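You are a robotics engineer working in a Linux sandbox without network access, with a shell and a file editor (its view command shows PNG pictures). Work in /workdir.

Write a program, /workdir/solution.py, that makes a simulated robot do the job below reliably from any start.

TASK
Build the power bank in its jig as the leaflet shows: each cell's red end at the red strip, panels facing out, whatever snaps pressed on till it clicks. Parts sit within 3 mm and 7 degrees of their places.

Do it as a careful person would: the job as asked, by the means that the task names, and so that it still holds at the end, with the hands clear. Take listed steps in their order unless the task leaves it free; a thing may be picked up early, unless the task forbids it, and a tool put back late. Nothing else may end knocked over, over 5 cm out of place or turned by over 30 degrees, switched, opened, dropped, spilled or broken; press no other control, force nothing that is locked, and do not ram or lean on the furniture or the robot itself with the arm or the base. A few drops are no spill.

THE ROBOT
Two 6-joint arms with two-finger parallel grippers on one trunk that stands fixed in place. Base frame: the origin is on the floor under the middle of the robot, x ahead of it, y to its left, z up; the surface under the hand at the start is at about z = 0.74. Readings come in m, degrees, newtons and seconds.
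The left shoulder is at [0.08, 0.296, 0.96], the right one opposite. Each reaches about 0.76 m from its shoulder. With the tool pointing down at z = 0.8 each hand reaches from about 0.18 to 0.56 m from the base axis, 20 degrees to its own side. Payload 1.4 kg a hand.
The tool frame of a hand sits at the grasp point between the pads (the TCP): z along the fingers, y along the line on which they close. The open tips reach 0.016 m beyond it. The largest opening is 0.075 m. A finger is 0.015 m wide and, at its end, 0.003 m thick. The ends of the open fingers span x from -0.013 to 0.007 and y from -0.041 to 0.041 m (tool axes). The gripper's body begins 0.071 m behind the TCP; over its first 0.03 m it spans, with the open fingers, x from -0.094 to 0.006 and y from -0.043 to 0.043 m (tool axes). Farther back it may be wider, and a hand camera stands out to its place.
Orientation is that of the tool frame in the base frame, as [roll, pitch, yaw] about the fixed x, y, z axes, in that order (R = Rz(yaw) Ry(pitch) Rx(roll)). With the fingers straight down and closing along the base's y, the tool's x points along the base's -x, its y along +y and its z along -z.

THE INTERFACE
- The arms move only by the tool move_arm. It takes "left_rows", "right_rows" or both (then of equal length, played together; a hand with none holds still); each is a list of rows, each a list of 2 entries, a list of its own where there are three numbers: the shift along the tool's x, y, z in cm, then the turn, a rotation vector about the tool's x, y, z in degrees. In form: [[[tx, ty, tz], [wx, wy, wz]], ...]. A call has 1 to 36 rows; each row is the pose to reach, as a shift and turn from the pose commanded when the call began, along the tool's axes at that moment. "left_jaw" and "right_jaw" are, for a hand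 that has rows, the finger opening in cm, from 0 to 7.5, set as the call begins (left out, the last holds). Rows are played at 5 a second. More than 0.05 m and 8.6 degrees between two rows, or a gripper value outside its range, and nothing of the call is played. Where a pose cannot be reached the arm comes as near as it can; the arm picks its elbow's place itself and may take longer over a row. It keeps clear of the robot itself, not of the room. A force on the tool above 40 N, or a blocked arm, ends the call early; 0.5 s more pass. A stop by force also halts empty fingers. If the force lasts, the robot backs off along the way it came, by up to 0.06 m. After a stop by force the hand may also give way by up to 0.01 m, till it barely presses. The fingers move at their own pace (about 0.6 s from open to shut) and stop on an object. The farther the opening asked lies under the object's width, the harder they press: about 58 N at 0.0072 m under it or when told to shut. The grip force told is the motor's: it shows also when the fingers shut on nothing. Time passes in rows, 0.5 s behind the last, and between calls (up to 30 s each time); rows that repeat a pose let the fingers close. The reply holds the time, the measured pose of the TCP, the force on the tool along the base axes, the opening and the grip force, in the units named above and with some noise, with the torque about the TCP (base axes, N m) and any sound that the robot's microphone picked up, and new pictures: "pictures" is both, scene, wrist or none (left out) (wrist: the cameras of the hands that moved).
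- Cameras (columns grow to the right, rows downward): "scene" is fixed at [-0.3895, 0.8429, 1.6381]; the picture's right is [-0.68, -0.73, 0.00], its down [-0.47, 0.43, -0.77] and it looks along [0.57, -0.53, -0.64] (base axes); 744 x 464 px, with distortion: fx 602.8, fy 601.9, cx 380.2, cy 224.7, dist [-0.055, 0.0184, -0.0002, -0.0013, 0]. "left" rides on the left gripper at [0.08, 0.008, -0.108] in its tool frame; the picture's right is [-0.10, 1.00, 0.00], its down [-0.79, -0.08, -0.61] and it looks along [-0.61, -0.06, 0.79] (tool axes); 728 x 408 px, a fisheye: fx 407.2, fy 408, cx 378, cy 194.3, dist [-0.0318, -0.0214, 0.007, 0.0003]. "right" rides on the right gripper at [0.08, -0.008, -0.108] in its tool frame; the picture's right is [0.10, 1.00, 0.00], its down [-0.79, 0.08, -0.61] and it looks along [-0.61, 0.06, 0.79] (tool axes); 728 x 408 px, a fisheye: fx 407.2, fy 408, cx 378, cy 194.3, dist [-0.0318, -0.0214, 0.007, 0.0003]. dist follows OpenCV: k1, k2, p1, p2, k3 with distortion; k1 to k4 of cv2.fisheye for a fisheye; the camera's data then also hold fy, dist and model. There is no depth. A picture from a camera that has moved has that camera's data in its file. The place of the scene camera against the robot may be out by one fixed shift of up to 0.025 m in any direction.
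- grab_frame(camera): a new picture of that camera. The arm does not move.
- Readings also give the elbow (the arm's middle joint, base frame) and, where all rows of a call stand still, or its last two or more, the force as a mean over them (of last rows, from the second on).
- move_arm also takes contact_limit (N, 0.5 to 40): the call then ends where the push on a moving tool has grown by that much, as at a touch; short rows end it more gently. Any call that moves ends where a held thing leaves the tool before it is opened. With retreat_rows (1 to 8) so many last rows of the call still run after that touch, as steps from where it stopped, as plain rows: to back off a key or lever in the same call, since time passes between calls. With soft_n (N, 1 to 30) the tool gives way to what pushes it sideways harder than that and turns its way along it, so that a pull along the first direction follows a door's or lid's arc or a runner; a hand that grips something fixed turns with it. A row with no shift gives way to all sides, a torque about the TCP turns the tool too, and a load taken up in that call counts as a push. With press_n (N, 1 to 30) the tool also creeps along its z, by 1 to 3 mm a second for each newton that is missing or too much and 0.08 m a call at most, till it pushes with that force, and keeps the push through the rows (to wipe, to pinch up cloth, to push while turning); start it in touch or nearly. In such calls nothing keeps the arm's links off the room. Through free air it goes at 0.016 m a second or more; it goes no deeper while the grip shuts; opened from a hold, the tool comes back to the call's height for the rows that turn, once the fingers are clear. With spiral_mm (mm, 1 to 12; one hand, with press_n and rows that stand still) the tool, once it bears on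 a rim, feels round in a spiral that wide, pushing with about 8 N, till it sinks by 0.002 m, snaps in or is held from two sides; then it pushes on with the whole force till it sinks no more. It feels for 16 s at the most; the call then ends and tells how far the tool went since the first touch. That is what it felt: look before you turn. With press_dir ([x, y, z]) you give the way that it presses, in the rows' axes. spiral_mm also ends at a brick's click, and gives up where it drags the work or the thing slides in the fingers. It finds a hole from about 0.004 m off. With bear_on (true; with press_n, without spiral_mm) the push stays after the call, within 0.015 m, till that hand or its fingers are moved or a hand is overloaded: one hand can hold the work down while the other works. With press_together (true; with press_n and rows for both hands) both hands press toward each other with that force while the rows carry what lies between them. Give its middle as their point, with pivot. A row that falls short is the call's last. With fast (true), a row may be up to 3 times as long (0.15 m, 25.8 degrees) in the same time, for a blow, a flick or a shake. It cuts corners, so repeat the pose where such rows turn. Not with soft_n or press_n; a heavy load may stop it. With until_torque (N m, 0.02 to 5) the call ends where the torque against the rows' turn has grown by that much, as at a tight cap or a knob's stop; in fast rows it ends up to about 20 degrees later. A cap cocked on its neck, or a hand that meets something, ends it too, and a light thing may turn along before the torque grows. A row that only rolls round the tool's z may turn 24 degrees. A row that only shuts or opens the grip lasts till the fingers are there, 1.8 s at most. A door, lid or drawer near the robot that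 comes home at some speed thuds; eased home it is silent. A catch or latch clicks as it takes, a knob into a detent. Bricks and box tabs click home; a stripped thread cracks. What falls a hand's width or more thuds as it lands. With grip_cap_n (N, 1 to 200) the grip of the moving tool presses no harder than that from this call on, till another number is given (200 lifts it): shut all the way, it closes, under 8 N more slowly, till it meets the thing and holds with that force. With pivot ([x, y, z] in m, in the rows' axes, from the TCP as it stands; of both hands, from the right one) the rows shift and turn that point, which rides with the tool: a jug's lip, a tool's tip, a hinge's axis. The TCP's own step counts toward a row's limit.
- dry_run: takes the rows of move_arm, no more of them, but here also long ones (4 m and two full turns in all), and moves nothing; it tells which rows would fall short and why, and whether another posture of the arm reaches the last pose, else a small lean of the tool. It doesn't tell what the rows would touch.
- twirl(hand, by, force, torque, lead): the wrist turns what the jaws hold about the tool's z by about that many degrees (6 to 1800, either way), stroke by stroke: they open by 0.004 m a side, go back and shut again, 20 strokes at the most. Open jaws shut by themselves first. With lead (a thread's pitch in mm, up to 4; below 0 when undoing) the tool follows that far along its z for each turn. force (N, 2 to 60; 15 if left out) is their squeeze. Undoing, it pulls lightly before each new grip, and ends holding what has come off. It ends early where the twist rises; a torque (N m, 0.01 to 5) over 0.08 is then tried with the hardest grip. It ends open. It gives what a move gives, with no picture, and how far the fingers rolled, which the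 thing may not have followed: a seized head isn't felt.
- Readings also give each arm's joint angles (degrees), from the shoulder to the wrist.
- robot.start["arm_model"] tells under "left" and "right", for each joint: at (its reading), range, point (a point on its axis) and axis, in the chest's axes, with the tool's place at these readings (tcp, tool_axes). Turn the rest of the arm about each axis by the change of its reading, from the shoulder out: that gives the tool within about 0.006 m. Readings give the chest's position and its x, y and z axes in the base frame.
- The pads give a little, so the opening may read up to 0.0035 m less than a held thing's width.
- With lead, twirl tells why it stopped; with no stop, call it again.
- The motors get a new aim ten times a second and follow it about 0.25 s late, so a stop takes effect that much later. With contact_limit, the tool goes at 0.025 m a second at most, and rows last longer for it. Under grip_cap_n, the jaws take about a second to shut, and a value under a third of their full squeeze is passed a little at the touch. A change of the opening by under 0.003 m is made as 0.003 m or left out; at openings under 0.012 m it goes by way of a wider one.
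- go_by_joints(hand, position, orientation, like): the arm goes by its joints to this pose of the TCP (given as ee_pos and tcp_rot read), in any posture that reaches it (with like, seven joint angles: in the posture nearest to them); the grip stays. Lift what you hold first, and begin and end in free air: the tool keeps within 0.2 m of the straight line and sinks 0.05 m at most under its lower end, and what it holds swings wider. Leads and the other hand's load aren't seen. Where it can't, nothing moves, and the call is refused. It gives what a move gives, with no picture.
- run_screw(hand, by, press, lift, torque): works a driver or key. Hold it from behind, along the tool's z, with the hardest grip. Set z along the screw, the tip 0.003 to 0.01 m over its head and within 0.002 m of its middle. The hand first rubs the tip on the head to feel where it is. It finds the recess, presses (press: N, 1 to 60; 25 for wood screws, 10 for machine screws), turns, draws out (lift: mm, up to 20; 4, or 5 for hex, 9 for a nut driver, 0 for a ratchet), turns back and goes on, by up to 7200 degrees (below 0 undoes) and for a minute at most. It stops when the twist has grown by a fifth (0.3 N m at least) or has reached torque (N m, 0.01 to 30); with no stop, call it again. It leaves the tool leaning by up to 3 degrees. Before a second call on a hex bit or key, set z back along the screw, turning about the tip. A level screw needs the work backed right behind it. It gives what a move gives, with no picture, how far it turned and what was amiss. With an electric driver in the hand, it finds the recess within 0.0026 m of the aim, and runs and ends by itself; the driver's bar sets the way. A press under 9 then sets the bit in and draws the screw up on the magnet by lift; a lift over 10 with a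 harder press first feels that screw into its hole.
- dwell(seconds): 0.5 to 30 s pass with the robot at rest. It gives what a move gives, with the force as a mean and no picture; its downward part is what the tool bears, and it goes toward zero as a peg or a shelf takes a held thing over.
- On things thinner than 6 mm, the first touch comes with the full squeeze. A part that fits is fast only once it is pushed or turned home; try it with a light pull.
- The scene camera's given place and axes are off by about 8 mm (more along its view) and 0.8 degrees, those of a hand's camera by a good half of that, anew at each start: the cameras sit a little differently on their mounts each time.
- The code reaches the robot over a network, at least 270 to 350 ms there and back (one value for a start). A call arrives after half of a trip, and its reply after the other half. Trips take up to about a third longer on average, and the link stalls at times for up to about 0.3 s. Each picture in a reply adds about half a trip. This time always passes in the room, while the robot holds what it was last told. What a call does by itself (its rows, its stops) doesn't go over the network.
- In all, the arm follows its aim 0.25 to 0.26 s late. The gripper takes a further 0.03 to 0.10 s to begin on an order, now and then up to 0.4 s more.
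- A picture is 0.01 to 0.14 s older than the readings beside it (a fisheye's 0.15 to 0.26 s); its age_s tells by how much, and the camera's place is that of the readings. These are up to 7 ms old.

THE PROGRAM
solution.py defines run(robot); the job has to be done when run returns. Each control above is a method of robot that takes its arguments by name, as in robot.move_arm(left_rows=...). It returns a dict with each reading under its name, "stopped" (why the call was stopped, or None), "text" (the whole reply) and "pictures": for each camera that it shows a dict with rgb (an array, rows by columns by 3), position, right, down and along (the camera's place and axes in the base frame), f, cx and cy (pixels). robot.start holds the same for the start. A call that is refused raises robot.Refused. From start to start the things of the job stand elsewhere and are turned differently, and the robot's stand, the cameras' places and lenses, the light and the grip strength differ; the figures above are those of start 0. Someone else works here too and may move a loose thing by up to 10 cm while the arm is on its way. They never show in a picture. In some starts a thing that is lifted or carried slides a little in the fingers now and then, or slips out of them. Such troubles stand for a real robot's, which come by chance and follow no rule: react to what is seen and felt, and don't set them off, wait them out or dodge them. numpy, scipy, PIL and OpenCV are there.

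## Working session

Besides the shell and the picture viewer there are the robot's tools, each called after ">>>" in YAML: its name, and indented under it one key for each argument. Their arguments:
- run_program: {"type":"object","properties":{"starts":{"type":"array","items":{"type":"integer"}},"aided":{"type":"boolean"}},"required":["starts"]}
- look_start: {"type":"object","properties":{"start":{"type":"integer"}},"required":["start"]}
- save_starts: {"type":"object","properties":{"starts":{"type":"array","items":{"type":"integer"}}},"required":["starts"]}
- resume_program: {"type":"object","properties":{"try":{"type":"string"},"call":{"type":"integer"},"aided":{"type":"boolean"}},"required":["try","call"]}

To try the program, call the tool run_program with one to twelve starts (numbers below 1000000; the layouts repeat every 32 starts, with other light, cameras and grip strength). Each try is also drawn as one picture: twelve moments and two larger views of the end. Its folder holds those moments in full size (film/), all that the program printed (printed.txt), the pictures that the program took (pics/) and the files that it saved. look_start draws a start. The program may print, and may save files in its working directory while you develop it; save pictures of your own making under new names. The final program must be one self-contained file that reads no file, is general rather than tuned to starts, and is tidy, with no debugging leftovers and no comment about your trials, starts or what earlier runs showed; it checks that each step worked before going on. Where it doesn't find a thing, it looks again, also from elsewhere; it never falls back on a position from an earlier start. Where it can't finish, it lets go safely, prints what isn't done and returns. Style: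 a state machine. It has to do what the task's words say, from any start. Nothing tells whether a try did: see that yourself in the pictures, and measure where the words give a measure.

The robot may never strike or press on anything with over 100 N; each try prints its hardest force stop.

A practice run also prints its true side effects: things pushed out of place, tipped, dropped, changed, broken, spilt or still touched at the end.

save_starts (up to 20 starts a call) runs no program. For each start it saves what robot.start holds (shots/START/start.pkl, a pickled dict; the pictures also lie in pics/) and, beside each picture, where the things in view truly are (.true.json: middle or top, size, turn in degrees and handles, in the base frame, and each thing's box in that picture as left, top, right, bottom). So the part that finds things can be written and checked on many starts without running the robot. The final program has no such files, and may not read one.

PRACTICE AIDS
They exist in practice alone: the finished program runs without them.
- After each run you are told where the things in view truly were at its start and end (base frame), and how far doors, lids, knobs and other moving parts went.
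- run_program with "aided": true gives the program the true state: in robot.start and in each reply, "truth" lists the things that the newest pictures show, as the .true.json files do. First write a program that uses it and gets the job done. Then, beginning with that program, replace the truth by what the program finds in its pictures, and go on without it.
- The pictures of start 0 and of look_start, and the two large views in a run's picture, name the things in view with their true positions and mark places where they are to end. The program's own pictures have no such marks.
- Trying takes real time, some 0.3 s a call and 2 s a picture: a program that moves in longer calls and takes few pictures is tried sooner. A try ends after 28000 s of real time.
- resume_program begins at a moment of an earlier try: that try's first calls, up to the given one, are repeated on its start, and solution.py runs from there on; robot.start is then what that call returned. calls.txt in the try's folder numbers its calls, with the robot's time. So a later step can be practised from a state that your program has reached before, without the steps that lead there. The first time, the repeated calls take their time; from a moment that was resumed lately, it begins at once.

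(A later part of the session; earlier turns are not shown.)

View /workdir/v/sc0.png

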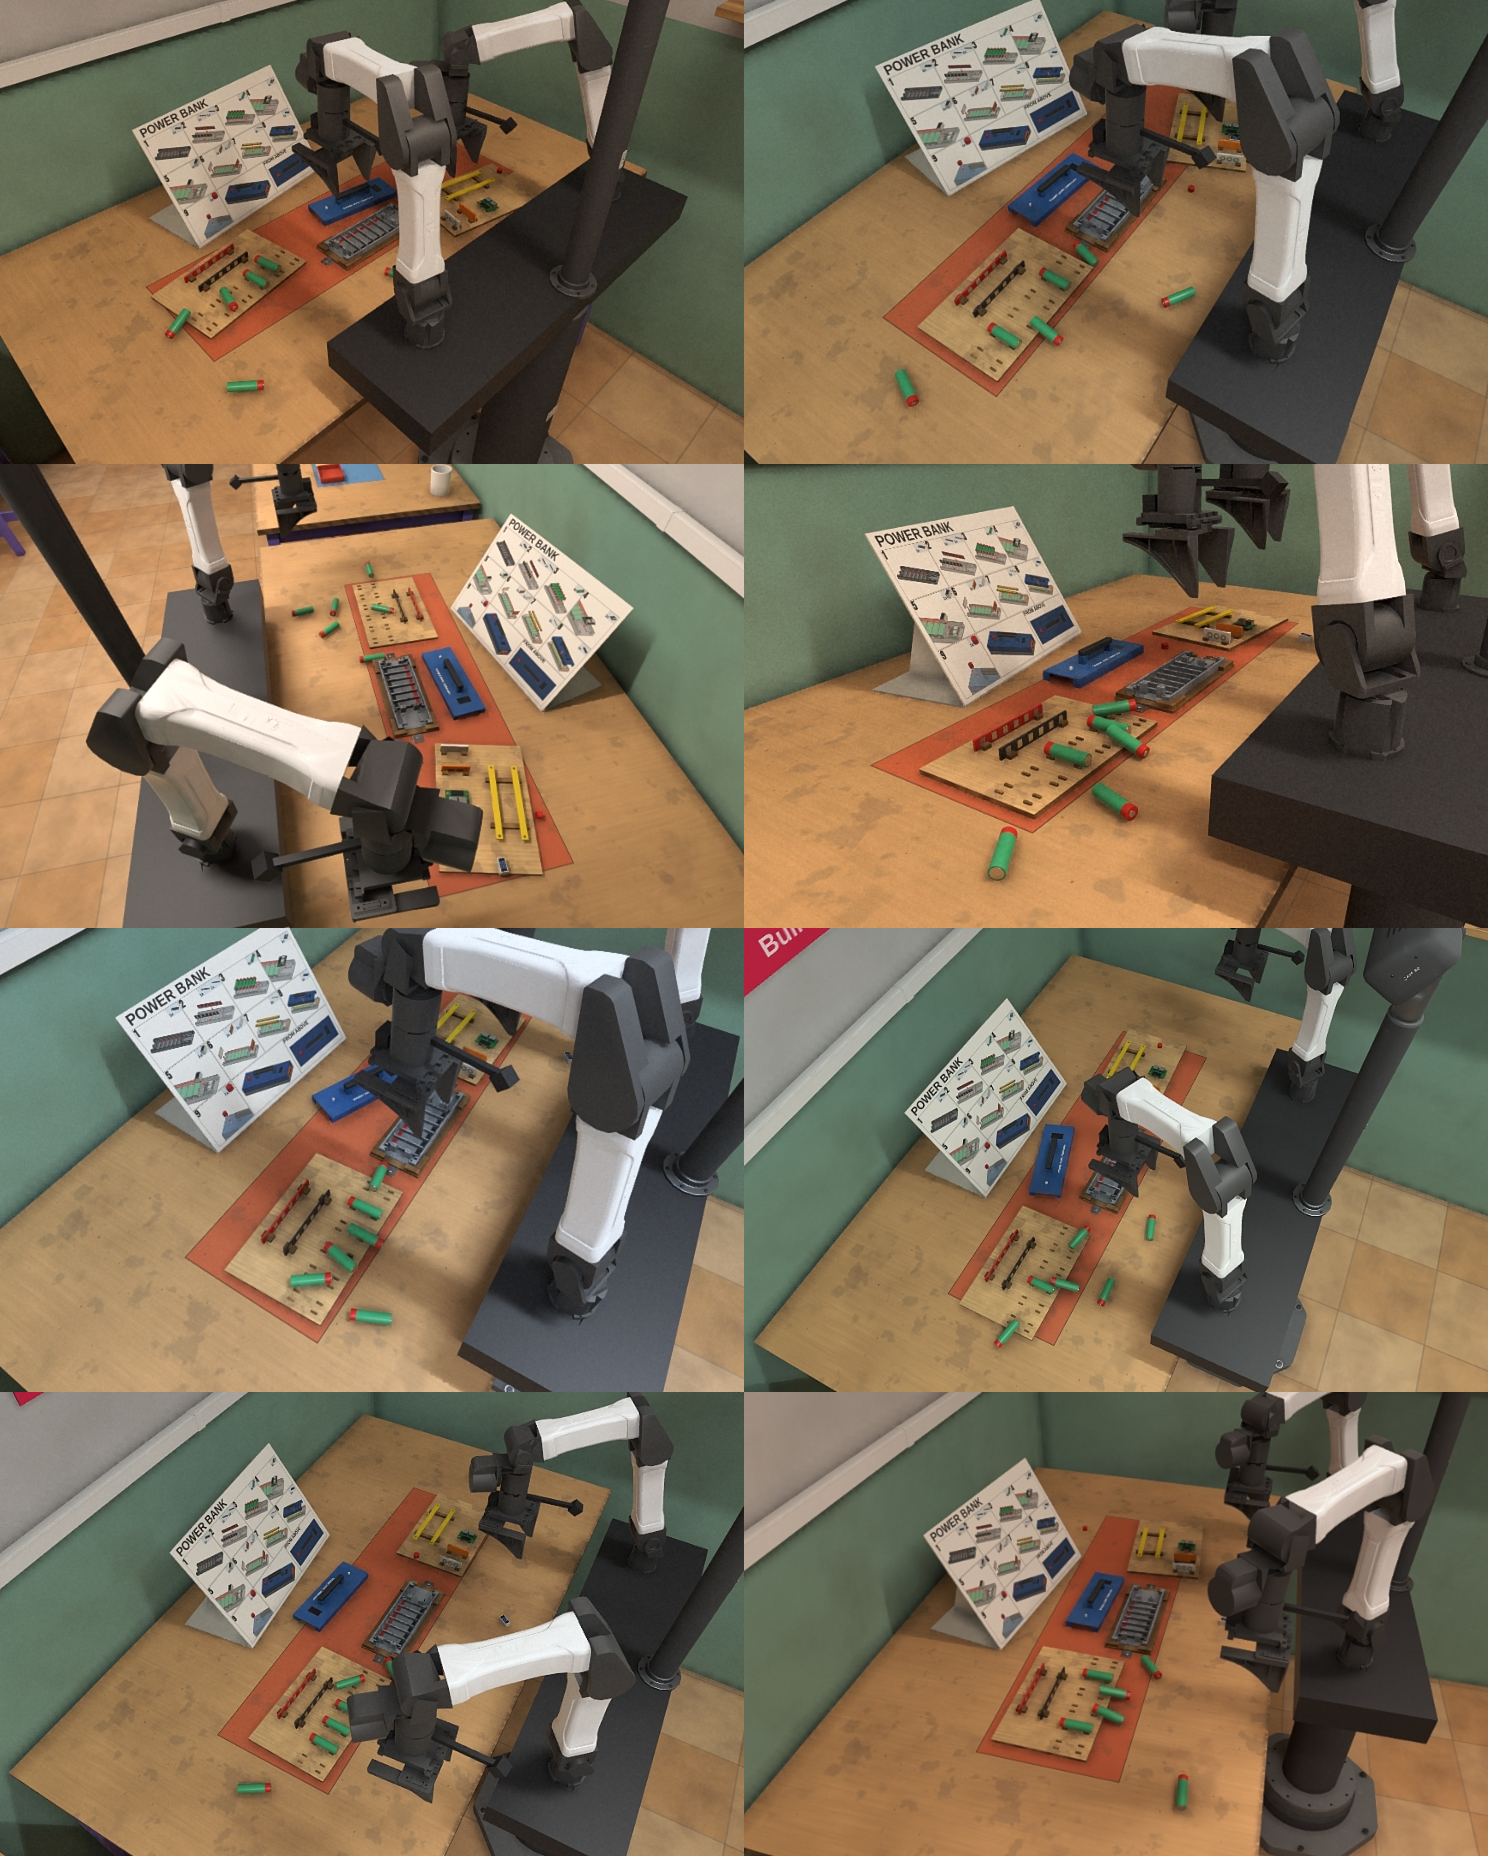

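View /workdir/v/leaf0.png

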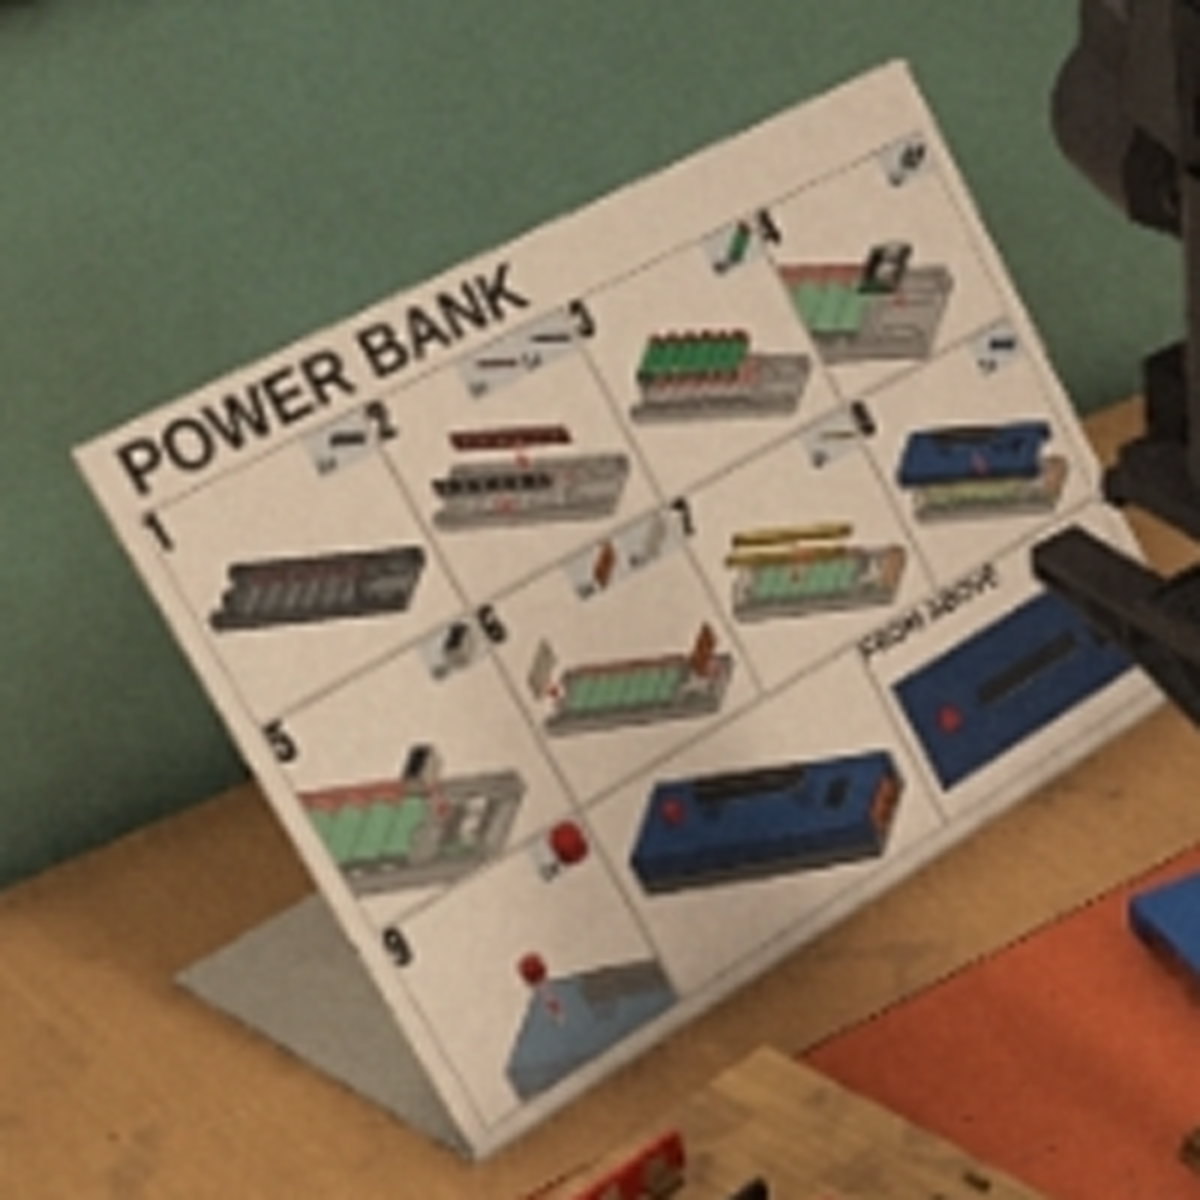

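```bash
cd /workdir; cat > tr.py <<'E'
import json,glob,pickle,numpy as np
def truth(s):
    out=[]
    for c in ['scene','left','right']:
        for t in json.load(open(f'/workdir/shots/{s}/pics/000_{c}.true.json'))['things']:
            if not any(o['name']==t['name'] and o.get('centre')==t.get('centre') for o in out): out.append(t)
    return out
if __name__=='__main__':
    import collections
    keys=set()
    by=collections.defaultdict(list)
    for s in range(32):
        for t in truth(s):
            keys|=set(t)
            by[t['name']].append((s,t))
    print(keys)
    for n,l in by.items():
        print('==',n,len(l),l[0][1]['size'])
        if n=='green cell': continue
        print(' | '.join(f"{s}: {t['centre'][0]:.3f} {t['centre'][1]:.3f} {t['centre'][2]:.3f} y{t['yaw']:.0f} t{t['tilt']}" for s,t in l))
E
python3 tr.py
```

```text
{'tilt', 'size', 'name', 'box', 'foot_top_z', 'yaw', 'centre'}
== black contact strip 32 [0.14, 0.004, 0.018]
0: 0.540 0.417 0.757 y-80 t0 | 1: 0.533 0.400 0.757 y-90 t0 | 2: 0.540 0.352 0.757 y-91 t0 | 3: 0.483 0.300 0.757 y-90 t0 | 4: 0.485 0.351 0.757 y-88 t0 | 5: 0.516 0.381 0.757 y-90 t0 | 6: 0.586 0.350 0.757 y-92 t0 | 7: 0.636 0.441 0.757 y-91 t0 | 8: 0.558 0.403 0.757 y-101 t0 | 9: 0.668 0.361 0.757 y-93 t0 | 10: 0.599 0.318 0.757 y-80 t0 | 11: 0.596 0.415 0.757 y-71 t0 | 12: 0.567 0.376 0.757 y-91 t0 | 13: 0.596 0.331 0.757 y-92 t0 | 14: 0.531 0.400 0.757 y-73 t0 | 15: 0.594 0.387 0.757 y-95 t0 | 16: 0.534 0.298 0.757 y-88 t0 | 17: 0.533 0.300 0.757 y-90 t0 | 18: 0.495 0.296 0.757 y-89 t0 | 19: 0.566 0.273 0.757 y-97 t0 | 20: 0.583 0.400 0.757 y-90 t0 | 21: 0.591 0.406 0.757 y-91 t0 | 22: 0.553 0.294 0.757 y-88 t0 | 23: 0.577 0.313 0.757 y-97 t0 | 24: 0.503 0.401 0.757 y-88 t0 | 25: 0.483 0.300 0.757 y-90 t0 | 26: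 0.596 0.469 0.757 y-111 t0 | 27: 0.534 0.323 0.757 y-95 t0 | 28: 0.483 0.450 0.757 y-90 t0 | 29: 0.540 0.333 0.757 y-72 t0 | 30: 0.500 0.420 0.757 y-89 t0 | 31: 0.594 0.335 0.757 y-93 t0
== red contact strip 32 [0.14, 0.004, 0.018]
0: 0.585 0.425 0.757 y-80 t0 | 1: 0.579 0.400 0.757 y-90 t0 | 2: 0.586 0.351 0.757 y-91 t0 | 3: 0.529 0.300 0.757 y-90 t0 | 4: 0.530 0.352 0.757 y-88 t0 | 5: 0.562 0.380 0.757 y-90 t0 | 6: 0.632 0.349 0.757 y-92 t0 | 7: 0.682 0.440 0.757 y-91 t0 | 8: 0.603 0.394 0.757 y-101 t0 | 9: 0.714 0.359 0.757 y-93 t0 | 10: 0.644 0.326 0.757 y-80 t0 | 11: 0.640 0.430 0.757 y-71 t0 | 12: 0.613 0.375 0.757 y-91 t0 | 13: 0.642 0.329 0.757 y-92 t0 | 14: 0.574 0.414 0.757 y-73 t0 | 15: 0.640 0.383 0.757 y-95 t0 | 16: 0.580 0.299 0.757 y-88 t0 | 17: 0.579 0.300 0.757 y-90 t0 | 18: 0.541 0.297 0.757 y-89 t0 | 19: 0.612 0.267 0.757 y-97 t0 | 20: 0.629 0.400 0.757 y-90 t0 | 21: 0.637 0.405 0.757 y-91 t0 | 22: 0.599 0.295 0.757 y-88 t0 | 23: 0.623 0.307 0.757 y-97 t0 | 24: 0.549 0.402 0.757 y-88 t0 | 25: 0.529 0.300 0.757 y-90 t0 | 26: 0.639 0.453 0.757 y-111 t0 | 27: 0.580 0.319 0.757 y-95 t0 | 28: 0.529 0.450 0.757 y-90 t0 | 29: 0.584 0.348 0.757 y-72 t0 | 30: 0.546 0.420 0.757 y-89 t0 | 31: 0.640 0.333 0.757 y-93 t0
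== white lamp panel 32 [0.004, 0.06, 0.025]
0: 0.316 -0.075 0.760 y-101 t0 | 1: 0.326 -0.162 0.760 y-68 t0 | 2: 0.537 -0.148 0.760 y-105 t0 | 3: 0.448 -0.230 0.760 y-96 t0 | 4: 0.415 -0.142 0.760 y-93 t0 | 5: 0.453 -0.185 0.760 y-87 t0 | 6: 0.498 -0.176 0.760 y-89 t0 | 7: 0.451 -0.077 0.760 y-85 t0 | 8: 0.492 -0.066 0.760 y-89 t0 | 9: 0.464 -0.121 0.760 y-96 t0 | 10: 0.501 -0.203 0.760 y-89 t0 | 11: 0.459 -0.100 0.760 y-90 t0 | 12: 0.468 -0.109 0.760 y-82 t0 | 13: 0.380 -0.184 0.760 y-85 t0 | 14: 0.374 -0.196 0.760 y-85 t0 | 15: 0.471 -0.195 0.760 y-88 t0 | 16: 0.394 -0.198 0.760 y-78 t0 | 17: 0.472 -0.193 0.760 y-90 t0 | 18: 0.409 -0.201 0.760 y-93 t0 | 19: 0.445 -0.207 0.760 y-79 t0 | 20: 0.509 -0.100 0.760 y-90 t0 | 21: 0.459 -0.148 0.760 y-95 t0 | 22: 0.415 -0.274 0.760 y-110 t0 | 23: 0.428 -0.191 0.760 y-89 t0 | 24: 0.443 -0.102 0.760 y-91 t0 | 25: 0.374 -0.180 0.760 y-85 t0 | 26: 0.462 -0.089 0.760 y-91 t0 | 27: 0.496 -0.223 0.760 y-102 t0 | 28: 0.412 -0.039 0.760 y-89 t0 | 29: 0.413 -0.193 0.760 y-77 t0 | 30: 0.349 -0.120 0.760 y-105 t0 | 31: 0.473 -0.139 0.760 y-102 t0
== orange port panel 32 [0.004, 0.06, 0.025]
0: 0.307 -0.124 0.760 y-101 t0 | 1: 0.344 -0.209 0.760 y-68 t0 | 2: 0.524 -0.196 0.760 y-105 t0 | 3: 0.443 -0.280 0.760 y-96 t0 | 4: 0.412 -0.192 0.760 y-93 t0 | 5: 0.456 -0.235 0.760 y-87 t0 | 6: 0.499 -0.226 0.760 y-89 t0 | 7: 0.456 -0.127 0.760 y-85 t0 | 8: 0.493 -0.116 0.760 y-89 t0 | 9: 0.460 -0.171 0.760 y-96 t0 | 10: 0.502 -0.253 0.760 y-89 t0 | 11: 0.459 -0.150 0.760 y-90 t0 | 12: 0.475 -0.158 0.760 y-82 t0 | 13: 0.384 -0.233 0.760 y-85 t0 | 14: 0.379 -0.246 0.760 y-85 t0 | 15: 0.473 -0.245 0.760 y-88 t0 | 16: 0.405 -0.247 0.760 y-78 t0 | 17: 0.472 -0.243 0.760 y-90 t0 | 18: 0.406 -0.251 0.760 y-93 t0 | 19: 0.454 -0.256 0.760 y-79 t0 | 20: 0.509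 -0.150 0.760 y-90 t0 | 21: 0.455 -0.197 0.760 y-95 t0 | 22: 0.398 -0.321 0.760 y-110 t0 | 23: 0.429 -0.241 0.760 y-89 t0 | 24: 0.442 -0.152 0.760 y-91 t0 | 25: 0.379 -0.230 0.760 y-85 t0 | 26: 0.461 -0.139 0.760 y-91 t0 | 27: 0.485 -0.272 0.760 y-102 t0 | 28: 0.412 -0.089 0.760 y-89 t0 | 29: 0.424 -0.242 0.760 y-77 t0 | 30: 0.336 -0.169 0.760 y-105 t0 | 31: 0.463 -0.188 0.760 y-102 t0
== green circuit board 32 [0.034, 0.048, 0.01]
0: 0.294 -0.188 0.761 y-101 t0 | 1: 0.368 -0.269 0.761 y-68 t0 | 2: 0.506 -0.259 0.761 y-105 t0 | 3: 0.436 -0.344 0.761 y-96 t0 | 4: 0.409 -0.257 0.761 y-93 t0 | 5: 0.459 -0.300 0.761 y-87 t0 | 6: 0.500 -0.291 0.761 y-89 t0 | 7: 0.462 -0.191 0.761 y-85 t0 | 8: 0.494 -0.181 0.761 y-89 t0 | 9: 0.453 -0.235 0.761 y-96 t0 | 10: 0.504 -0.318 0.761 y-89 t0 | 11: 0.459 -0.215 0.761 y-90 t0 | 12: 0.485 -0.223 0.761 y-82 t0 | 13: 0.390 -0.298 0.761 y-85 t0 | 14: 0.385 -0.310 0.761 y-85 t0 | 15: 0.475 -0.310 0.761 y-88 t0 | 16: 0.418 -0.310 0.761 y-78 t0 | 17: 0.472 -0.308 0.761 y-90 t0 | 18: 0.403 -0.316 0.761 y-93 t0 | 19: 0.466 -0.320 0.761 y-79 t0 | 20: 0.509 -0.215 0.761 y-90 t0 | 21: 0.449 -0.262 0.761 y-95 t0 | 22: 0.377 -0.383 0.761 y-110 t0 | 23: 0.430 -0.306 0.761 y-89 t0 | 24: 0.441 -0.217 0.761 y-91 t0 | 25: 0.385 -0.294 0.761 y-85 t0 | 26: 0.461 -0.204 0.761 y-91 t0 | 27: 0.472 -0.336 0.761 y-102 t0 | 28: 0.414 -0.154 0.761 y-89 t0 | 29: 0.439 -0.305 0.761 y-77 t0 | 30: 0.319 -0.231 0.761 y-105 t0 | 31: 0.450 -0.252 0.761 y-102 t0
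== green cell 192 [0.018, 0.065, 0.018]
== charge display 32 [0.014, 0.027, 0.014]
0: 0.576 -0.205 0.747 y156 t0 | 1: 0.344 -0.237 0.755 y-66 t0 | 2: 0.543 -0.408 0.755 y-7 t0 | 3: 0.301 -0.354 0.747 y71 t0 | 4: 0.227 -0.312 0.747 y-138 t0 | 5: 0.354 -0.188 0.747 y150 t0 | 6: 0.305 -0.068 0.747 y56 t0 | 7: 0.319 0.108 0.747 y89 t0 | 8: 0.436 -0.428 0.747 y-42 t0 | 9: 0.396 -0.428 0.747 y147 t0 | 10: 0.470 -0.401 0.755 y26 t0 | 11: 0.339 -0.144 0.747 y72 t0 | 12: 0.558 -0.341 0.755 y-109 t0 | 13: 0.622 -0.358 0.747 y-66 t0 | 14: 0.580 -0.071 0.747 y-70 t0 | 15: 0.653 -0.073 0.747 y32 t0 | 16: 0.422 -0.473 0.747 y-49 t90 | 17: 0.337 -0.338 0.747 y-177 t0 | 18: 0.593 -0.309 0.747 y149 t0 | 19: 0.323 -0.332 0.747 y-84 t0 | 20: 0.396 -0.189 0.747 y-112 t0 | 21: 0.571 -0.092 0.747 y61 t0 | 22: 0.661 -0.423 0.747 y-26 t0 | 23: 0.357 -0.403 0.747 y-19 t0 | 24: 0.336 -0.094 0.747 y-131 t0 | 25: 0.582 -0.240 0.747 y155 t0 | 26: 0.578 0.044 0.747 y-18 t0 | 27: 0.285 -0.369 0.747 y140 t0 | 28: 0.504 -0.368 0.747 y-74 t0 | 29: 0.254 -0.047 0.747 y87 t0 | 30: 0.463 -0.339 0.747 y163 t90 | 31: 0.664 -0.203 0.747 y51 t0
== yellow cell bar 64 [0.16, 0.012, 0.005]
0: 0.367 -0.207 0.758 y-101 t0 | 0: 0.414 -0.217 0.758 y-101 t0 | 1: 0.440 -0.246 0.758 y-68 t0 | 1: 0.484 -0.229 0.758 y-68 t0 | 2: 0.578 -0.283 0.758 y-105 t0 | 2: 0.624 -0.296 0.758 y-105 t0 | 3: 0.510 -0.357 0.758 y-96 t0 | 3: 0.558 -0.362 0.758 y-96 t0 | 4: 0.484 -0.265 0.758 y-93 t0 | 4: 0.532 -0.267 0.758 y-93 t0 | 5: 0.534 -0.301 0.758 y-87 t0 | 5: 0.582 -0.299 0.758 y-87 t0 | 6: 0.575 -0.294 0.758 y-89 t0 | 6: 0.623 -0.294 0.758 y-89 t0 | 7: 0.537 -0.189 0.758 y-85 t0 | 7: 0.585 -0.185 0.758 y-85 t0 | 8: 0.569 -0.185 0.758 y-89 t0 | 8: 0.617 -0.184 0.758 y-89 t0 | 9: 0.527 -0.248 0.758 y-96 t0 | 9: 0.575 -0.252 0.758 y-96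 t0 | 10: 0.579 -0.322 0.758 y-89 t0 | 10: 0.627 -0.321 0.758 y-89 t0 | 11: 0.534 -0.220 0.758 y-90 t0 | 11: 0.582 -0.220 0.758 y-90 t0 | 12: 0.560 -0.217 0.758 y-82 t0 | 12: 0.607 -0.209 0.758 y-82 t0 | 13: 0.465 -0.297 0.758 y-85 t0 | 13: 0.513 -0.293 0.758 y-85 t0 | 14: 0.460 -0.308 0.758 y-85 t0 | 14: 0.508 -0.304 0.758 y-85 t0 | 15: 0.550 -0.312 0.758 y-88 t0 | 15: 0.598 -0.311 0.758 y-88 t0 | 16: 0.493 -0.300 0.758 y-78 t0 | 16: 0.540 -0.289 0.758 y-78 t0 | 17: 0.547 -0.314 0.758 y-90 t0 | 17: 0.595 -0.314 0.758 y-90 t0 | 18: 0.477 -0.325 0.758 y-93 t0 | 18: 0.525 -0.327 0.758 y-93 t0 | 19: 0.541 -0.311 0.758 y-79 t0 | 19: 0.588 -0.302 0.758 y-79 t0 | 20: 0.584 -0.220 0.758 y-90 t0 | 20: 0.632 -0.220 0.758 y-90 t0 | 21: 0.524 -0.274 0.758 y-95 t0 | 21: 0.572 -0.278 0.758 y-95 t0 | 22: 0.446 -0.412 0.758 y-110 t0 | 22: 0.491 -0.429 0.758 y-110 t0 | 23: 0.505 -0.310 0.758 y-89 t0 | 23: 0.553 -0.309 0.758 y-89 t0 | 24: 0.516 -0.223 0.758 y-91 t0 | 24: 0.564 -0.224 0.758 y-91 t0 | 25: 0.460 -0.292 0.758 y-85 t0 | 25: 0.508 -0.288 0.758 y-85 t0 | 26: 0.536 -0.210 0.758 y-91 t0 | 26: 0.584 -0.210 0.758 y-91 t0 | 27: 0.544 -0.357 0.758 y-102 t0 | 27: 0.591 -0.367 0.758 y-102 t0 | 28: 0.489 -0.157 0.758 y-89 t0 | 28: 0.537 -0.157 0.758 y-89 t0 | 29: 0.513 -0.293 0.758 y-77 t0 | 29: 0.560 -0.282 0.758 y-77 t0 | 30: 0.391 -0.256 0.758 y-105 t0 | 30: 0.437 -0.268 0.758 y-105 t0 | 31: 0.522 -0.272 0.758 y-102 t0 | 31: 0.569 -0.282 0.758 y-102 t0
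== power bank lid 32 [0.216, 0.08, 0.044]
0: 0.547 0.034 0.762 y-99 t0 | 1: 0.615 0.125 0.762 y-94 t0 | 2: 0.598 0.048 0.762 y-86 t0 | 3: 0.591 -0.005 0.762 y-90 t0 | 4: 0.580 0.015 0.762 y-113 t0 | 5: 0.590 0.090 0.762 y-72 t0 | 6: 0.719 0.061 0.762 y86 t0 | 7: 0.639 0.106 0.762 y-93 t0 | 8: 0.593 0.112 0.762 y-96 t0 | 9: 0.678 0.078 0.762 y105 t0 | 10: 0.623 -0.042 0.762 y87 t0 | 11: 0.641 0.078 0.762 y-103 t0 | 12: 0.619 0.078 0.762 y-89 t0 | 13: 0.600 0.019 0.762 y-96 t0 | 14: 0.600 0.092 0.762 y-109 t0 | 15: 0.635 0.082 0.762 y-93 t0 | 16: 0.578 -0.010 0.762 y-82 t0 | 17: 0.625 -0.034 0.762 y88 t0 | 18: 0.538 0.010 0.762 y-90 t0 | 19: 0.595 -0.008 0.762 y-110 t0 | 20: 0.662 0.082 0.762 y-116 t0 | 21: 0.739 0.043 0.762 y-92 t0 | 22: 0.599 -0.015 0.762 y-98 t0 | 23: 0.637 0.003 0.762 y-112 t0 | 24: 0.599 0.103 0.762 y84 t0 | 25: 0.587 -0.011 0.762 y-66 t0 | 26: 0.684 0.107 0.762 y-80 t0 | 27: 0.612 -0.061 0.762 y92 t0 | 28: 0.639 0.218 0.762 y-85 t0 | 29: 0.548 -0.004 0.762 y-91 t0 | 30: 0.603 0.076 0.762 y85 t0 | 31: 0.653 0.035 0.762 y-87 t0
== red lamp button 32 [0.015, 0.015, 0.011]
0: 0.371 -0.338 0.753 y13 t0 | 1: 0.360 -0.039 0.745 y41 t0 | 2: 0.655 -0.328 0.747 y75 t90 | 3: 0.530 -0.159 0.745 y-11 t0 | 4: 0.477 -0.435 0.745 y-154 t0 | 5: 0.497 -0.406 0.753 y85 t0 | 6: 0.592 -0.164 0.753 y152 t0 | 7: 0.769 -0.232 0.745 y24 t0 | 8: 0.390 -0.114 0.745 y158 t0 | 9: 0.658 -0.164 0.745 y139 t0 | 10: 0.592 -0.530 0.745 y-7 t0 | 11: 0.713 -0.293 0.745 y173 t0 | 12: 0.305 -0.232 0.745 y92 t0 | 13: 0.646 -0.160 0.745 y73 t0 | 14: 0.331 -0.032 0.745 y-91 t0 | 15: 0.368 -0.008 0.745 y106 t0 | 16: 0.228 -0.404 0.745 y31 t0 | 17: 0.294 -0.250 0.745 y168 t0 | 18: 0.323 -0.359 0.745 y-1 t0 | 19: 0.275 -0.118 0.745 y-80 t0 | 20: 0.483 -0.412 0.745 y77 t0 | 21: 0.352 0.125 0.745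 y81 t0 | 22: 0.557 -0.187 0.745 y2 t0 | 23: 0.668 -0.213 0.745 y-35 t0 | 24: 0.430 -0.050 0.750 y116 t15 | 25: 0.274 -0.459 0.745 y166 t0 | 26: 0.337 -0.010 0.745 y-52 t0 | 27: 0.490 -0.415 0.753 y136 t0 | 28: 0.333 -0.220 0.745 y-97 t0 | 29: 0.279 -0.132 0.745 y62 t0 | 30: 0.526 -0.270 0.745 y-62 t0 | 31: 0.460 -0.211 0.753 y171 t0
```

```bash
cd /workdir; python3 -c "
from tr import *
for s in range(32):
    print(s,' | '.join(f\"{t['centre'][0]:.3f} {t['centre'][1]:.3f} {t['centre'][2]:.3f} y{t['yaw']:.0f} t{t['tilt']}\" for t in truth(s) if t['name']=='green cell'))
for s in range(32):
    d=pickle.load(open(f'shots/{s}/start.pkl','rb'))
    print(s,d['left_ee_pos'],d['right_ee_pos'],d['chest position'],d['pictures']['scene']['position'],d['pictures']['left']['f'],d['pictures']['left']['rgb'].shape,d['pictures']['scene']['f'])
"
```

```text
0 0.260 0.550 0.749 y141 t0 | 0.475 0.566 0.754 y21 t15 | 0.459 0.456 0.759 y-91 t108 | 0.471 0.381 0.758 y-80 t0 | 0.493 0.335 0.759 y-76 t27 | 0.274 0.142 0.749 y-65 t0
1 0.534 0.631 0.749 y-112 t102 | 0.459 0.472 0.758 y-90 t0 | 0.405 0.424 0.755 y95 t41 | 0.245 0.233 0.749 y-32 t0 | 0.459 0.328 0.758 y-90 t0 | 0.449 0.242 0.751 y-105 t26
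2 0.494 0.558 0.749 y0 t0 | 0.265 0.402 0.749 y97 t0 | 0.358 0.400 0.749 y162 t0 | 0.490 0.350 0.757 y-122 t45 | 0.329 0.306 0.749 y125 t0 | 0.421 0.172 0.749 y-92 t140
3 0.350 0.509 0.749 y-149 t0 | 0.306 0.373 0.749 y71 t0 | 0.409 0.324 0.758 y-90 t0 | 0.364 0.251 0.756 y-100 t165 | 0.409 0.228 0.758 y-90 t0 | 0.433 0.177 0.760 y136 t31
4 0.304 0.435 0.749 y-67 t0 | 0.417 0.435 0.757 y126 t16 | 0.398 0.379 0.760 y-101 t19 | 0.383 0.323 0.758 y90 t21 | 0.413 0.276 0.758 y-88 t0 | 0.428 0.204 0.756 y-167 t11
5 0.455 0.532 0.755 y-13 t16 | 0.304 0.356 0.749 y3 t0 | 0.442 0.405 0.758 y-90 t0 | 0.395 0.381 0.756 y108 t153 | 0.419 0.264 0.760 y167 t27 | 0.278 0.165 0.749 y-163 t0
6 0.588 0.572 0.749 y121 t0 | 0.515 0.425 0.758 y-92 t0 | 0.513 0.377 0.758 y-92 t0 | 0.511 0.329 0.758 y-92 t0 | 0.543 0.268 0.758 y135 t32 | 0.477 0.190 0.749 y53 t111
7 0.341 0.608 0.749 y-174 t0 | 0.563 0.514 0.758 y-91 t0 | 0.512 0.468 0.755 y-99 t14 | 0.514 0.409 0.756 y100 t13 | 0.561 0.370 0.758 y-91 t0 | 0.458 0.309 0.749 y42 t0
8 0.560 0.575 0.753 y14 t15 | 0.334 0.420 0.749 y42 t0 | 0.466 0.454 0.760 y-128 t9 | 0.481 0.394 0.758 y-101 t0 | 0.222 0.274 0.749 y53 t0 | 0.350 0.298 0.749 y-67 t0
9 0.393 0.461 0.749 y-160 t0 | 0.618 0.425 0.760 y-29 t25 | 0.294 0.346 0.749 y-171 t0 | 0.593 0.341 0.758 y-93 t0 | 0.522 0.303 0.753 y73 t14 | 0.400 0.222 0.749 y-96 t0
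10 0.471 0.419 0.758 y-101 t8 | 0.513 0.376 0.758 y-80 t0 | 0.359 0.295 0.749 y29 t0 | 0.530 0.281 0.758 y-80 t0 | 0.268 0.085 0.749 y79 t0 | 0.587 0.197 0.757 y-156 t9
11 0.525 0.545 0.756 y33 t13 | 0.503 0.460 0.758 y-71 t0 | 0.296 0.380 0.749 y29 t0 | 0.534 0.369 0.758 y-71 t0 | 0.549 0.324 0.758 y-71 t0 | 0.352 0.190 0.749 y13 t0
12 0.355 0.515 0.749 y-12 t0 | 0.424 0.448 0.753 y-89 t12 | 0.485 0.371 0.757 y180 t135 | 0.306 0.344 0.749 y9 t0 | 0.493 0.305 0.758 y-91 t0 | 0.551 0.262 0.757 y100 t20
13 0.427 0.509 0.749 y97 t0 | 0.380 0.314 0.749 y48 t0 | 0.523 0.357 0.758 y-92 t0 | 0.465 0.290 0.755 y49 t113 | 0.520 0.261 0.758 y-92 t0 | 0.568 0.218 0.758 y-75 t44
14 0.470 0.593 0.749 y-124 t168 | 0.438 0.447 0.758 y-73 t0 | 0.412 0.386 0.757 y127 t15 | 0.198 0.209 0.749 y-148 t0 | 0.482 0.309 0.758 y-73 t0 | 0.263 0.118 0.749 y-80 t0
15 0.538 0.551 0.754 y13 t152 | 0.454 0.595 0.749 y109 t76 | 0.523 0.418 0.758 y-95 t0 | 0.289 0.295 0.749 y-24 t0 | 0.455 0.315 0.754 y65 t129 | 0.440 0.279 0.753 y-79 t12
16 0.226 0.366 0.749 y65 t0 | 0.458 0.368 0.758 y-88 t0 | 0.519 0.302 0.757 y-6 t135 | 0.402 0.271 0.754 y-90 t13 | 0.486 0.198 0.757 y-107 t9 | 0.314 0.162 0.749 y-92 t0
17 0.383 0.512 0.749 y155 t0 | 0.292 0.265 0.749 y33 t0 | 0.449 0.343 0.757 y-89 t9 | 0.362 0.322 0.749 y-43 t56 | 0.459 0.228 0.758 y-90 t0 | 0.446 0.132 0.752 y-119 t51
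18 0.340 0.537 0.749 y-152 t0 | 0.205 0.276 0.749 y-83 t0 | 0.384 0.293 0.757 y-90 t45 | 0.390 0.269 0.758 y91 t56 | 0.215 0.134 0.749 y-133 t0 | 0.383 0.170 0.757 y100 t30
19 0.220 0.401 0.749 y73 t0 | 0.502 0.354 0.758 y-97 t0 | 0.481 0.306 0.760 y60 t2 | 0.490 0.259 0.758 y-97 t0 | 0.484 0.211 0.758 y-97 t0 | 0.289 0.150 0.749 y162 t0
20 0.490 0.606 0.749 y-73 t0 | 0.509 0.472 0.758 y-90 t0 | 0.369 0.354 0.749 y-26 t0 | 0.509 0.376 0.758 y-90 t0 | 0.320 0.240 0.749 y15 t0 | 0.411 0.225 0.749 y44 t0
21 0.429 0.483 0.749 y56 t118 | 0.279 0.456 0.749 y12 t0 | 0.528 0.439 0.760 y103 t9 | 0.417 0.232 0.749 y138 t0 | 0.459 0.292 0.754 y85 t44 | 0.500 0.251 0.749 y86 t0
22 0.269 0.297 0.749 y-157 t0 | 0.477 0.363 0.758 y-88 t0 | 0.478 0.315 0.758 y-88 t0 | 0.480 0.267 0.758 y-88 t0 | 0.467 0.220 0.759 y94 t26 | 0.308 -0.057 0.749 y98 t0
23 0.555 0.438 0.758 y92 t12 | 0.513 0.393 0.758 y-97 t0 | 0.336 0.236 0.749 y-6 t0 | 0.520 0.317 0.757 y72 t9 | 0.372 0.328 0.749 y146 t40 | 0.465 0.162 0.749 y95 t124
24 0.341 0.581 0.749 y70 t0 | 0.427 0.471 0.758 y-88 t0 | 0.429 0.423 0.758 y-88 t0 | 0.430 0.375 0.758 y-88 t0 | 0.407 0.301 0.758 y-44 t5 | 0.259 0.190 0.749 y44 t0
25 0.320 0.502 0.749 y-118 t0 | 0.389 0.419 0.760 y-63 t14 | 0.230 0.249 0.749 y-123 t0 | 0.300 0.311 0.749 y72 t0 | 0.409 0.228 0.758 y-90 t0 | 0.405 0.145 0.754 y-138 t83
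26 0.565 0.573 0.757 y-22 t180 | 0.241 0.481 0.749 y-22 t0 | 0.535 0.518 0.758 y-111 t0 | 0.518 0.473 0.758 y-111 t0 | 0.475 0.409 0.759 y18 t11 | 0.280 0.252 0.749 y166 t0
27 0.515 0.547 0.749 y154 t0 | 0.438 0.403 0.759 y113 t8 | 0.462 0.353 0.758 y-95 t0 | 0.459 0.305 0.758 y-95 t0 | 0.258 0.182 0.749 y-8 t0 | 0.533 0.100 0.749 y123 t17
28 0.470 0.636 0.749 y88 t0 | 0.433 0.574 0.760 y167 t9 | 0.338 0.477 0.753 y-92 t12 | 0.429 0.447 0.757 y67 t110 | 0.409 0.378 0.758 y-90 t0 | 0.421 0.308 0.757 y-35 t16
29 0.433 0.425 0.758 y-72 t0 | 0.303 0.383 0.749 y-2 t0 | 0.463 0.333 0.758 y-72 t0 | 0.478 0.288 0.758 y-72 t0 | 0.243 0.147 0.749 y-95 t0 | 0.432 0.190 0.749 y77 t62
30 0.495 0.626 0.749 y68 t0 | 0.426 0.491 0.758 y-89 t0 | 0.334 0.476 0.749 y34 t0 | 0.240 0.259 0.749 y7 t0 | 0.427 0.347 0.758 y-89 t0 | 0.461 0.230 0.749 y65 t50
31 0.613 0.579 0.749 y82 t0 | 0.370 0.466 0.749 y144 t0 | 0.514 0.385 0.757 y87 t117 | 0.507 0.341 0.757 y110 t63 | 0.533 0.276 0.761 y76 t4 | 0.325 0.240 0.749 y-144 t0
0 [0.3146, 0.2363, 1.0193] [0.2696, -0.0403, 0.9607] [-0.0001, 0.0002, 0.96] [-0.3895  0.8429  1.6381] 407.2 (408, 728, 3) 602.8
1 [0.3308, 0.2177, 0.9602] [0.324, -0.0799, 0.9607] [-0.0002, 0.0, 0.9602] [0.0555 0.7504 1.5555] 407.2 (408, 728, 3) 517.8
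2 [0.2468, 0.4824, 0.9828] [0.275, -0.445, 0.9863] [0.0001, -0.0001, 0.9599] [ 0.2705 -0.6288  1.5694] 407.2 (408, 728, 3) 446.9
3 [0.3062, 0.1325, 0.9613] [0.313, -0.1149, 0.9878] [0.0002, -0.0001, 0.96] [-0.013   0.8532  1.1242] 407.2 (408, 728, 3) 602.8
4 [0.3352, 0.2086, 0.9908] [0.3159, -0.1081, 0.9607] [0.0, 0.0001, 0.9602] [0.1648 0.6563 1.5009] 407.2 (408, 728, 3) 493.6
5 [0.2922, 0.1649, 0.9816] [0.2672, -0.4576, 1.0109] [-0.0, 0.0, 0.9599] [0.0717 0.7636 1.9662] 407.2 (408, 728, 3) 570.8
6 [0.2472, 0.4857, 0.9936] [0.312, -0.1198, 0.9611] [0.0, -0.0001, 0.9599] [0.1267 0.8716 1.8722] 407.2 (408, 728, 3) 595.8
7 [0.2206, 0.506, 0.9855] [0.2718, -0.0371, 0.9601] [-0.0003, 0.0001, 0.9599] [0.3128 1.2546 1.6329] 407.2 (408, 728, 3) 602.8
8 [0.2157, 0.5116, 0.9603] [0.2952, -0.4063, 0.9588] [-0.0, 0.0001, 0.9599] [ 0.0422 -0.4883  1.7042] 407.2 (408, 728, 3) 468.4
9 [0.3284, 0.2236, 1.0115] [0.2807, -0.4337, 1.0115] [0.0, -0.0, 0.96] [ 0.133  -0.4368  1.6411] 407.2 (408, 728, 3) 538.9
10 [0.2733, 0.4433, 0.9584] [0.3032, -0.5484, 0.9596] [0.0, 0.0001, 0.96] [-0.7738  2.1267  2.2803] 407.2 (408, 728, 3) 602.8
11 [0.3386, 0.2069, 0.9609] [0.2848, -0.429, 1.0108] [0.0, 0.0001, 0.96] [0.0446 1.1278 1.576 ] 407.2 (408, 728, 3) 602.8
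12 [0.2288, 0.4977, 1.0179] [0.2906, -0.4241, 0.9874] [0.0, -0.0001, 0.9599] [0.126  0.8571 1.8768] 407.2 (408, 728, 3) 565.6
13 [0.2463, 0.4705, 1.0222] [0.2642, -0.0735, 0.9898] [0.0, 0.0, 0.9601] [ 0.034  -0.3358  1.6539] 407.2 (408, 728, 3) 498.3
14 [0.2267, 0.5043, 0.9967] [0.288, -0.4213, 0.9578] [-0.0001, -0.0001, 0.9602] [0.2344 0.7614 1.5993] 407.2 (408, 728, 3) 404.8
15 [0.3272, 0.2257, 0.9841] [0.2672, -0.0675, 0.9988] [0.0, 0.0, 0.9598] [ 0.2513 -0.5355  1.5732] 407.2 (408, 728, 3) 448.5
16 [0.302, 0.1459, 1.0196] [0.3748, -0.1989, 0.9602] [-0.0001, 0.0001, 0.9601] [-0.3861  0.8925  2.0418] 407.2 (408, 728, 3) 602.8
17 [0.3108, 0.1224, 0.9612] [0.2619, -0.4671, 1.0035] [-0.0, 0.0, 0.9601] [ 0.3076 -0.6484  1.5931] 407.2 (408, 728, 3) 502.5
18 [0.2627, 0.0794, 0.9861] [0.3558, -0.1726, 0.9602] [-0.0001, -0.0, 0.9603] [0.1927 1.2059 1.5948] 407.2 (408, 728, 3) 602.8
19 [0.2549, 0.4749, 0.9601] [0.3548, -0.1731, 0.9604] [0.0001, 0.0, 0.96] [0.1628 0.5308 1.6223] 407.2 (408, 728, 3) 446.7
20 [0.3489, 0.1881, 0.9608] [0.2783, -0.4395, 0.9587] [0.0, -0.0002, 0.96] [-0.7822  1.6365  1.9871] 407.2 (408, 728, 3) 602.8
21 [0.3498, 0.2509, 0.9607] [0.2995, -0.4039, 0.9582] [0.0001, -0.0, 0.96] [0.1527 0.6974 1.4905] 407.2 (408, 728, 3) 430.0
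22 [0.3089, 0.1335, 0.9616] [0.2578, -0.0929, 1.0153] [-0.0001, 0.0001, 0.96] [ 0.1825 -0.604   1.6032] 407.2 (408, 728, 3) 443.9
23 [0.2544, 0.4769, 0.9924] [0.3235, -0.0889, 0.9606] [-0.0002, -0.0001, 0.9599] [0.3317 0.5806 1.6403] 407.2 (408, 728, 3) 444.0
24 [0.3269, 0.2189, 0.9965] [0.2956, -0.405, 0.9588] [0.0, 0.0001, 0.9599] [ 0.0725 -0.3767  1.6658] 407.2 (408, 728, 3) 602.8
25 [0.3011, 0.1435, 1.0018] [0.3142, -0.1161, 0.9952] [-0.0001, 0.0, 0.96] [0.2672 0.8646 1.3741] 407.2 (408, 728, 3) 467.2
26 [0.3046, 0.2451, 1.0276] [0.3047, -0.3837, 0.9587] [-0.0001, 0.0001, 0.96] [ 0.1637 -0.4325  1.6228] 407.2 (408, 728, 3) 400.9
27 [0.3057, 0.1381, 0.9879] [0.2897, -0.166, 1.0152] [-0.0001, -0.0001, 0.9601] [-0.0133  0.7833  1.9924] 407.2 (408, 728, 3) 602.8
28 [0.2828, 0.2771, 1.0068] [0.3039, -0.3848, 0.9577] [0.0, 0.0001, 0.96] [0.0106 0.735  1.5381] 407.2 (408, 728, 3) 525.1
29 [0.3069, 0.132, 0.961] [0.3094, -0.1296, 0.9606] [0.0003, -0.0, 0.96] [-0.046   0.8491  1.1203] 407.2 (408, 728, 3) 602.8
30 [0.3171, 0.2347, 1.0279] [0.2891, -0.4174, 0.9568] [-0.0001, -0.0, 0.96] [-1.3000e-03  8.1080e-01  1.4962e+00] 407.2 (408, 728, 3) 572.5
31 [0.2945, 0.556, 0.9627] [0.2777, -0.4357, 0.992] [0.0002, 0.0, 0.9599] [ 0.0589 -0.3399  1.689 ] 407.2 (408, 728, 3) 416.9
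```

>>> look_start:
  start: 18

```text
t: 0.0
left_ee_pos: [0.2627, 0.0794, 0.9861]
left_tcp_rot: [179.9, 0.2, 180.0]
left_contact_force: [0.2, 0.2, 0.3]
left_ft_torque: [0.02, 0.03, 0.02]
left_width: 0.075
left_gripper_force: 0.0
left_joint angles: [41.9, 12.8, 0.0, 88.8, 78.3, 90.3, 42.0]
left_elbow: [0.1182, 0.2468, 1.2171]
right_ee_pos: [0.3558, -0.1726, 0.9602]
right_tcp_rot: [179.6, 0.1, -180.0]
right_contact_force: [0.1, 0.7, -0.3]
right_ft_torque: [0.02, 0.02, -0.03]
right_width: 0.075
right_gripper_force: 0.1
right_joint angles: [20.4, 19.8, 0.0, 85.7, 74.3, 89.7, 20.4]
right_elbow: [0.163, -0.262, 1.2078]
chest position: [-0.0001, -0.0, 0.9603]
chest axes: [[1.0, 0.0, 0.0], [0.0, 1.0, 0.0], [0.0, 0.0, 1.0]]
pictures: runs/003_start18/pics/000_scene.png, runs/003_start18/pics/000_right.png, runs/003_start18/pics/000_left.png
```

View /workdir/runs/003_start18/pics/000_left.png

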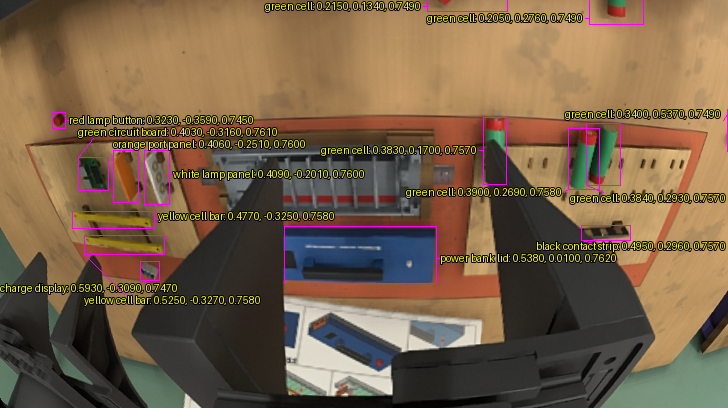

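```bash
cd /workdir; ls -R runs | head -30; python3 -c "
import cv2,numpy as np
a=[cv2.imread(f'shots/{i}/pics/000_left.png') for i in [1,3,16,18,21,22,27,28]]
cv2.imwrite('v/a.png',np.vstack([np.hstack(a[j*2:j*2+2]) for j in range(4)]))
"
```

```text
runs:
003_start18

runs/003_start18:
pics

runs/003_start18/pics:
000_left.json
000_left.png
000_right.json
000_right.png
000_scene.json
000_scene.png
```

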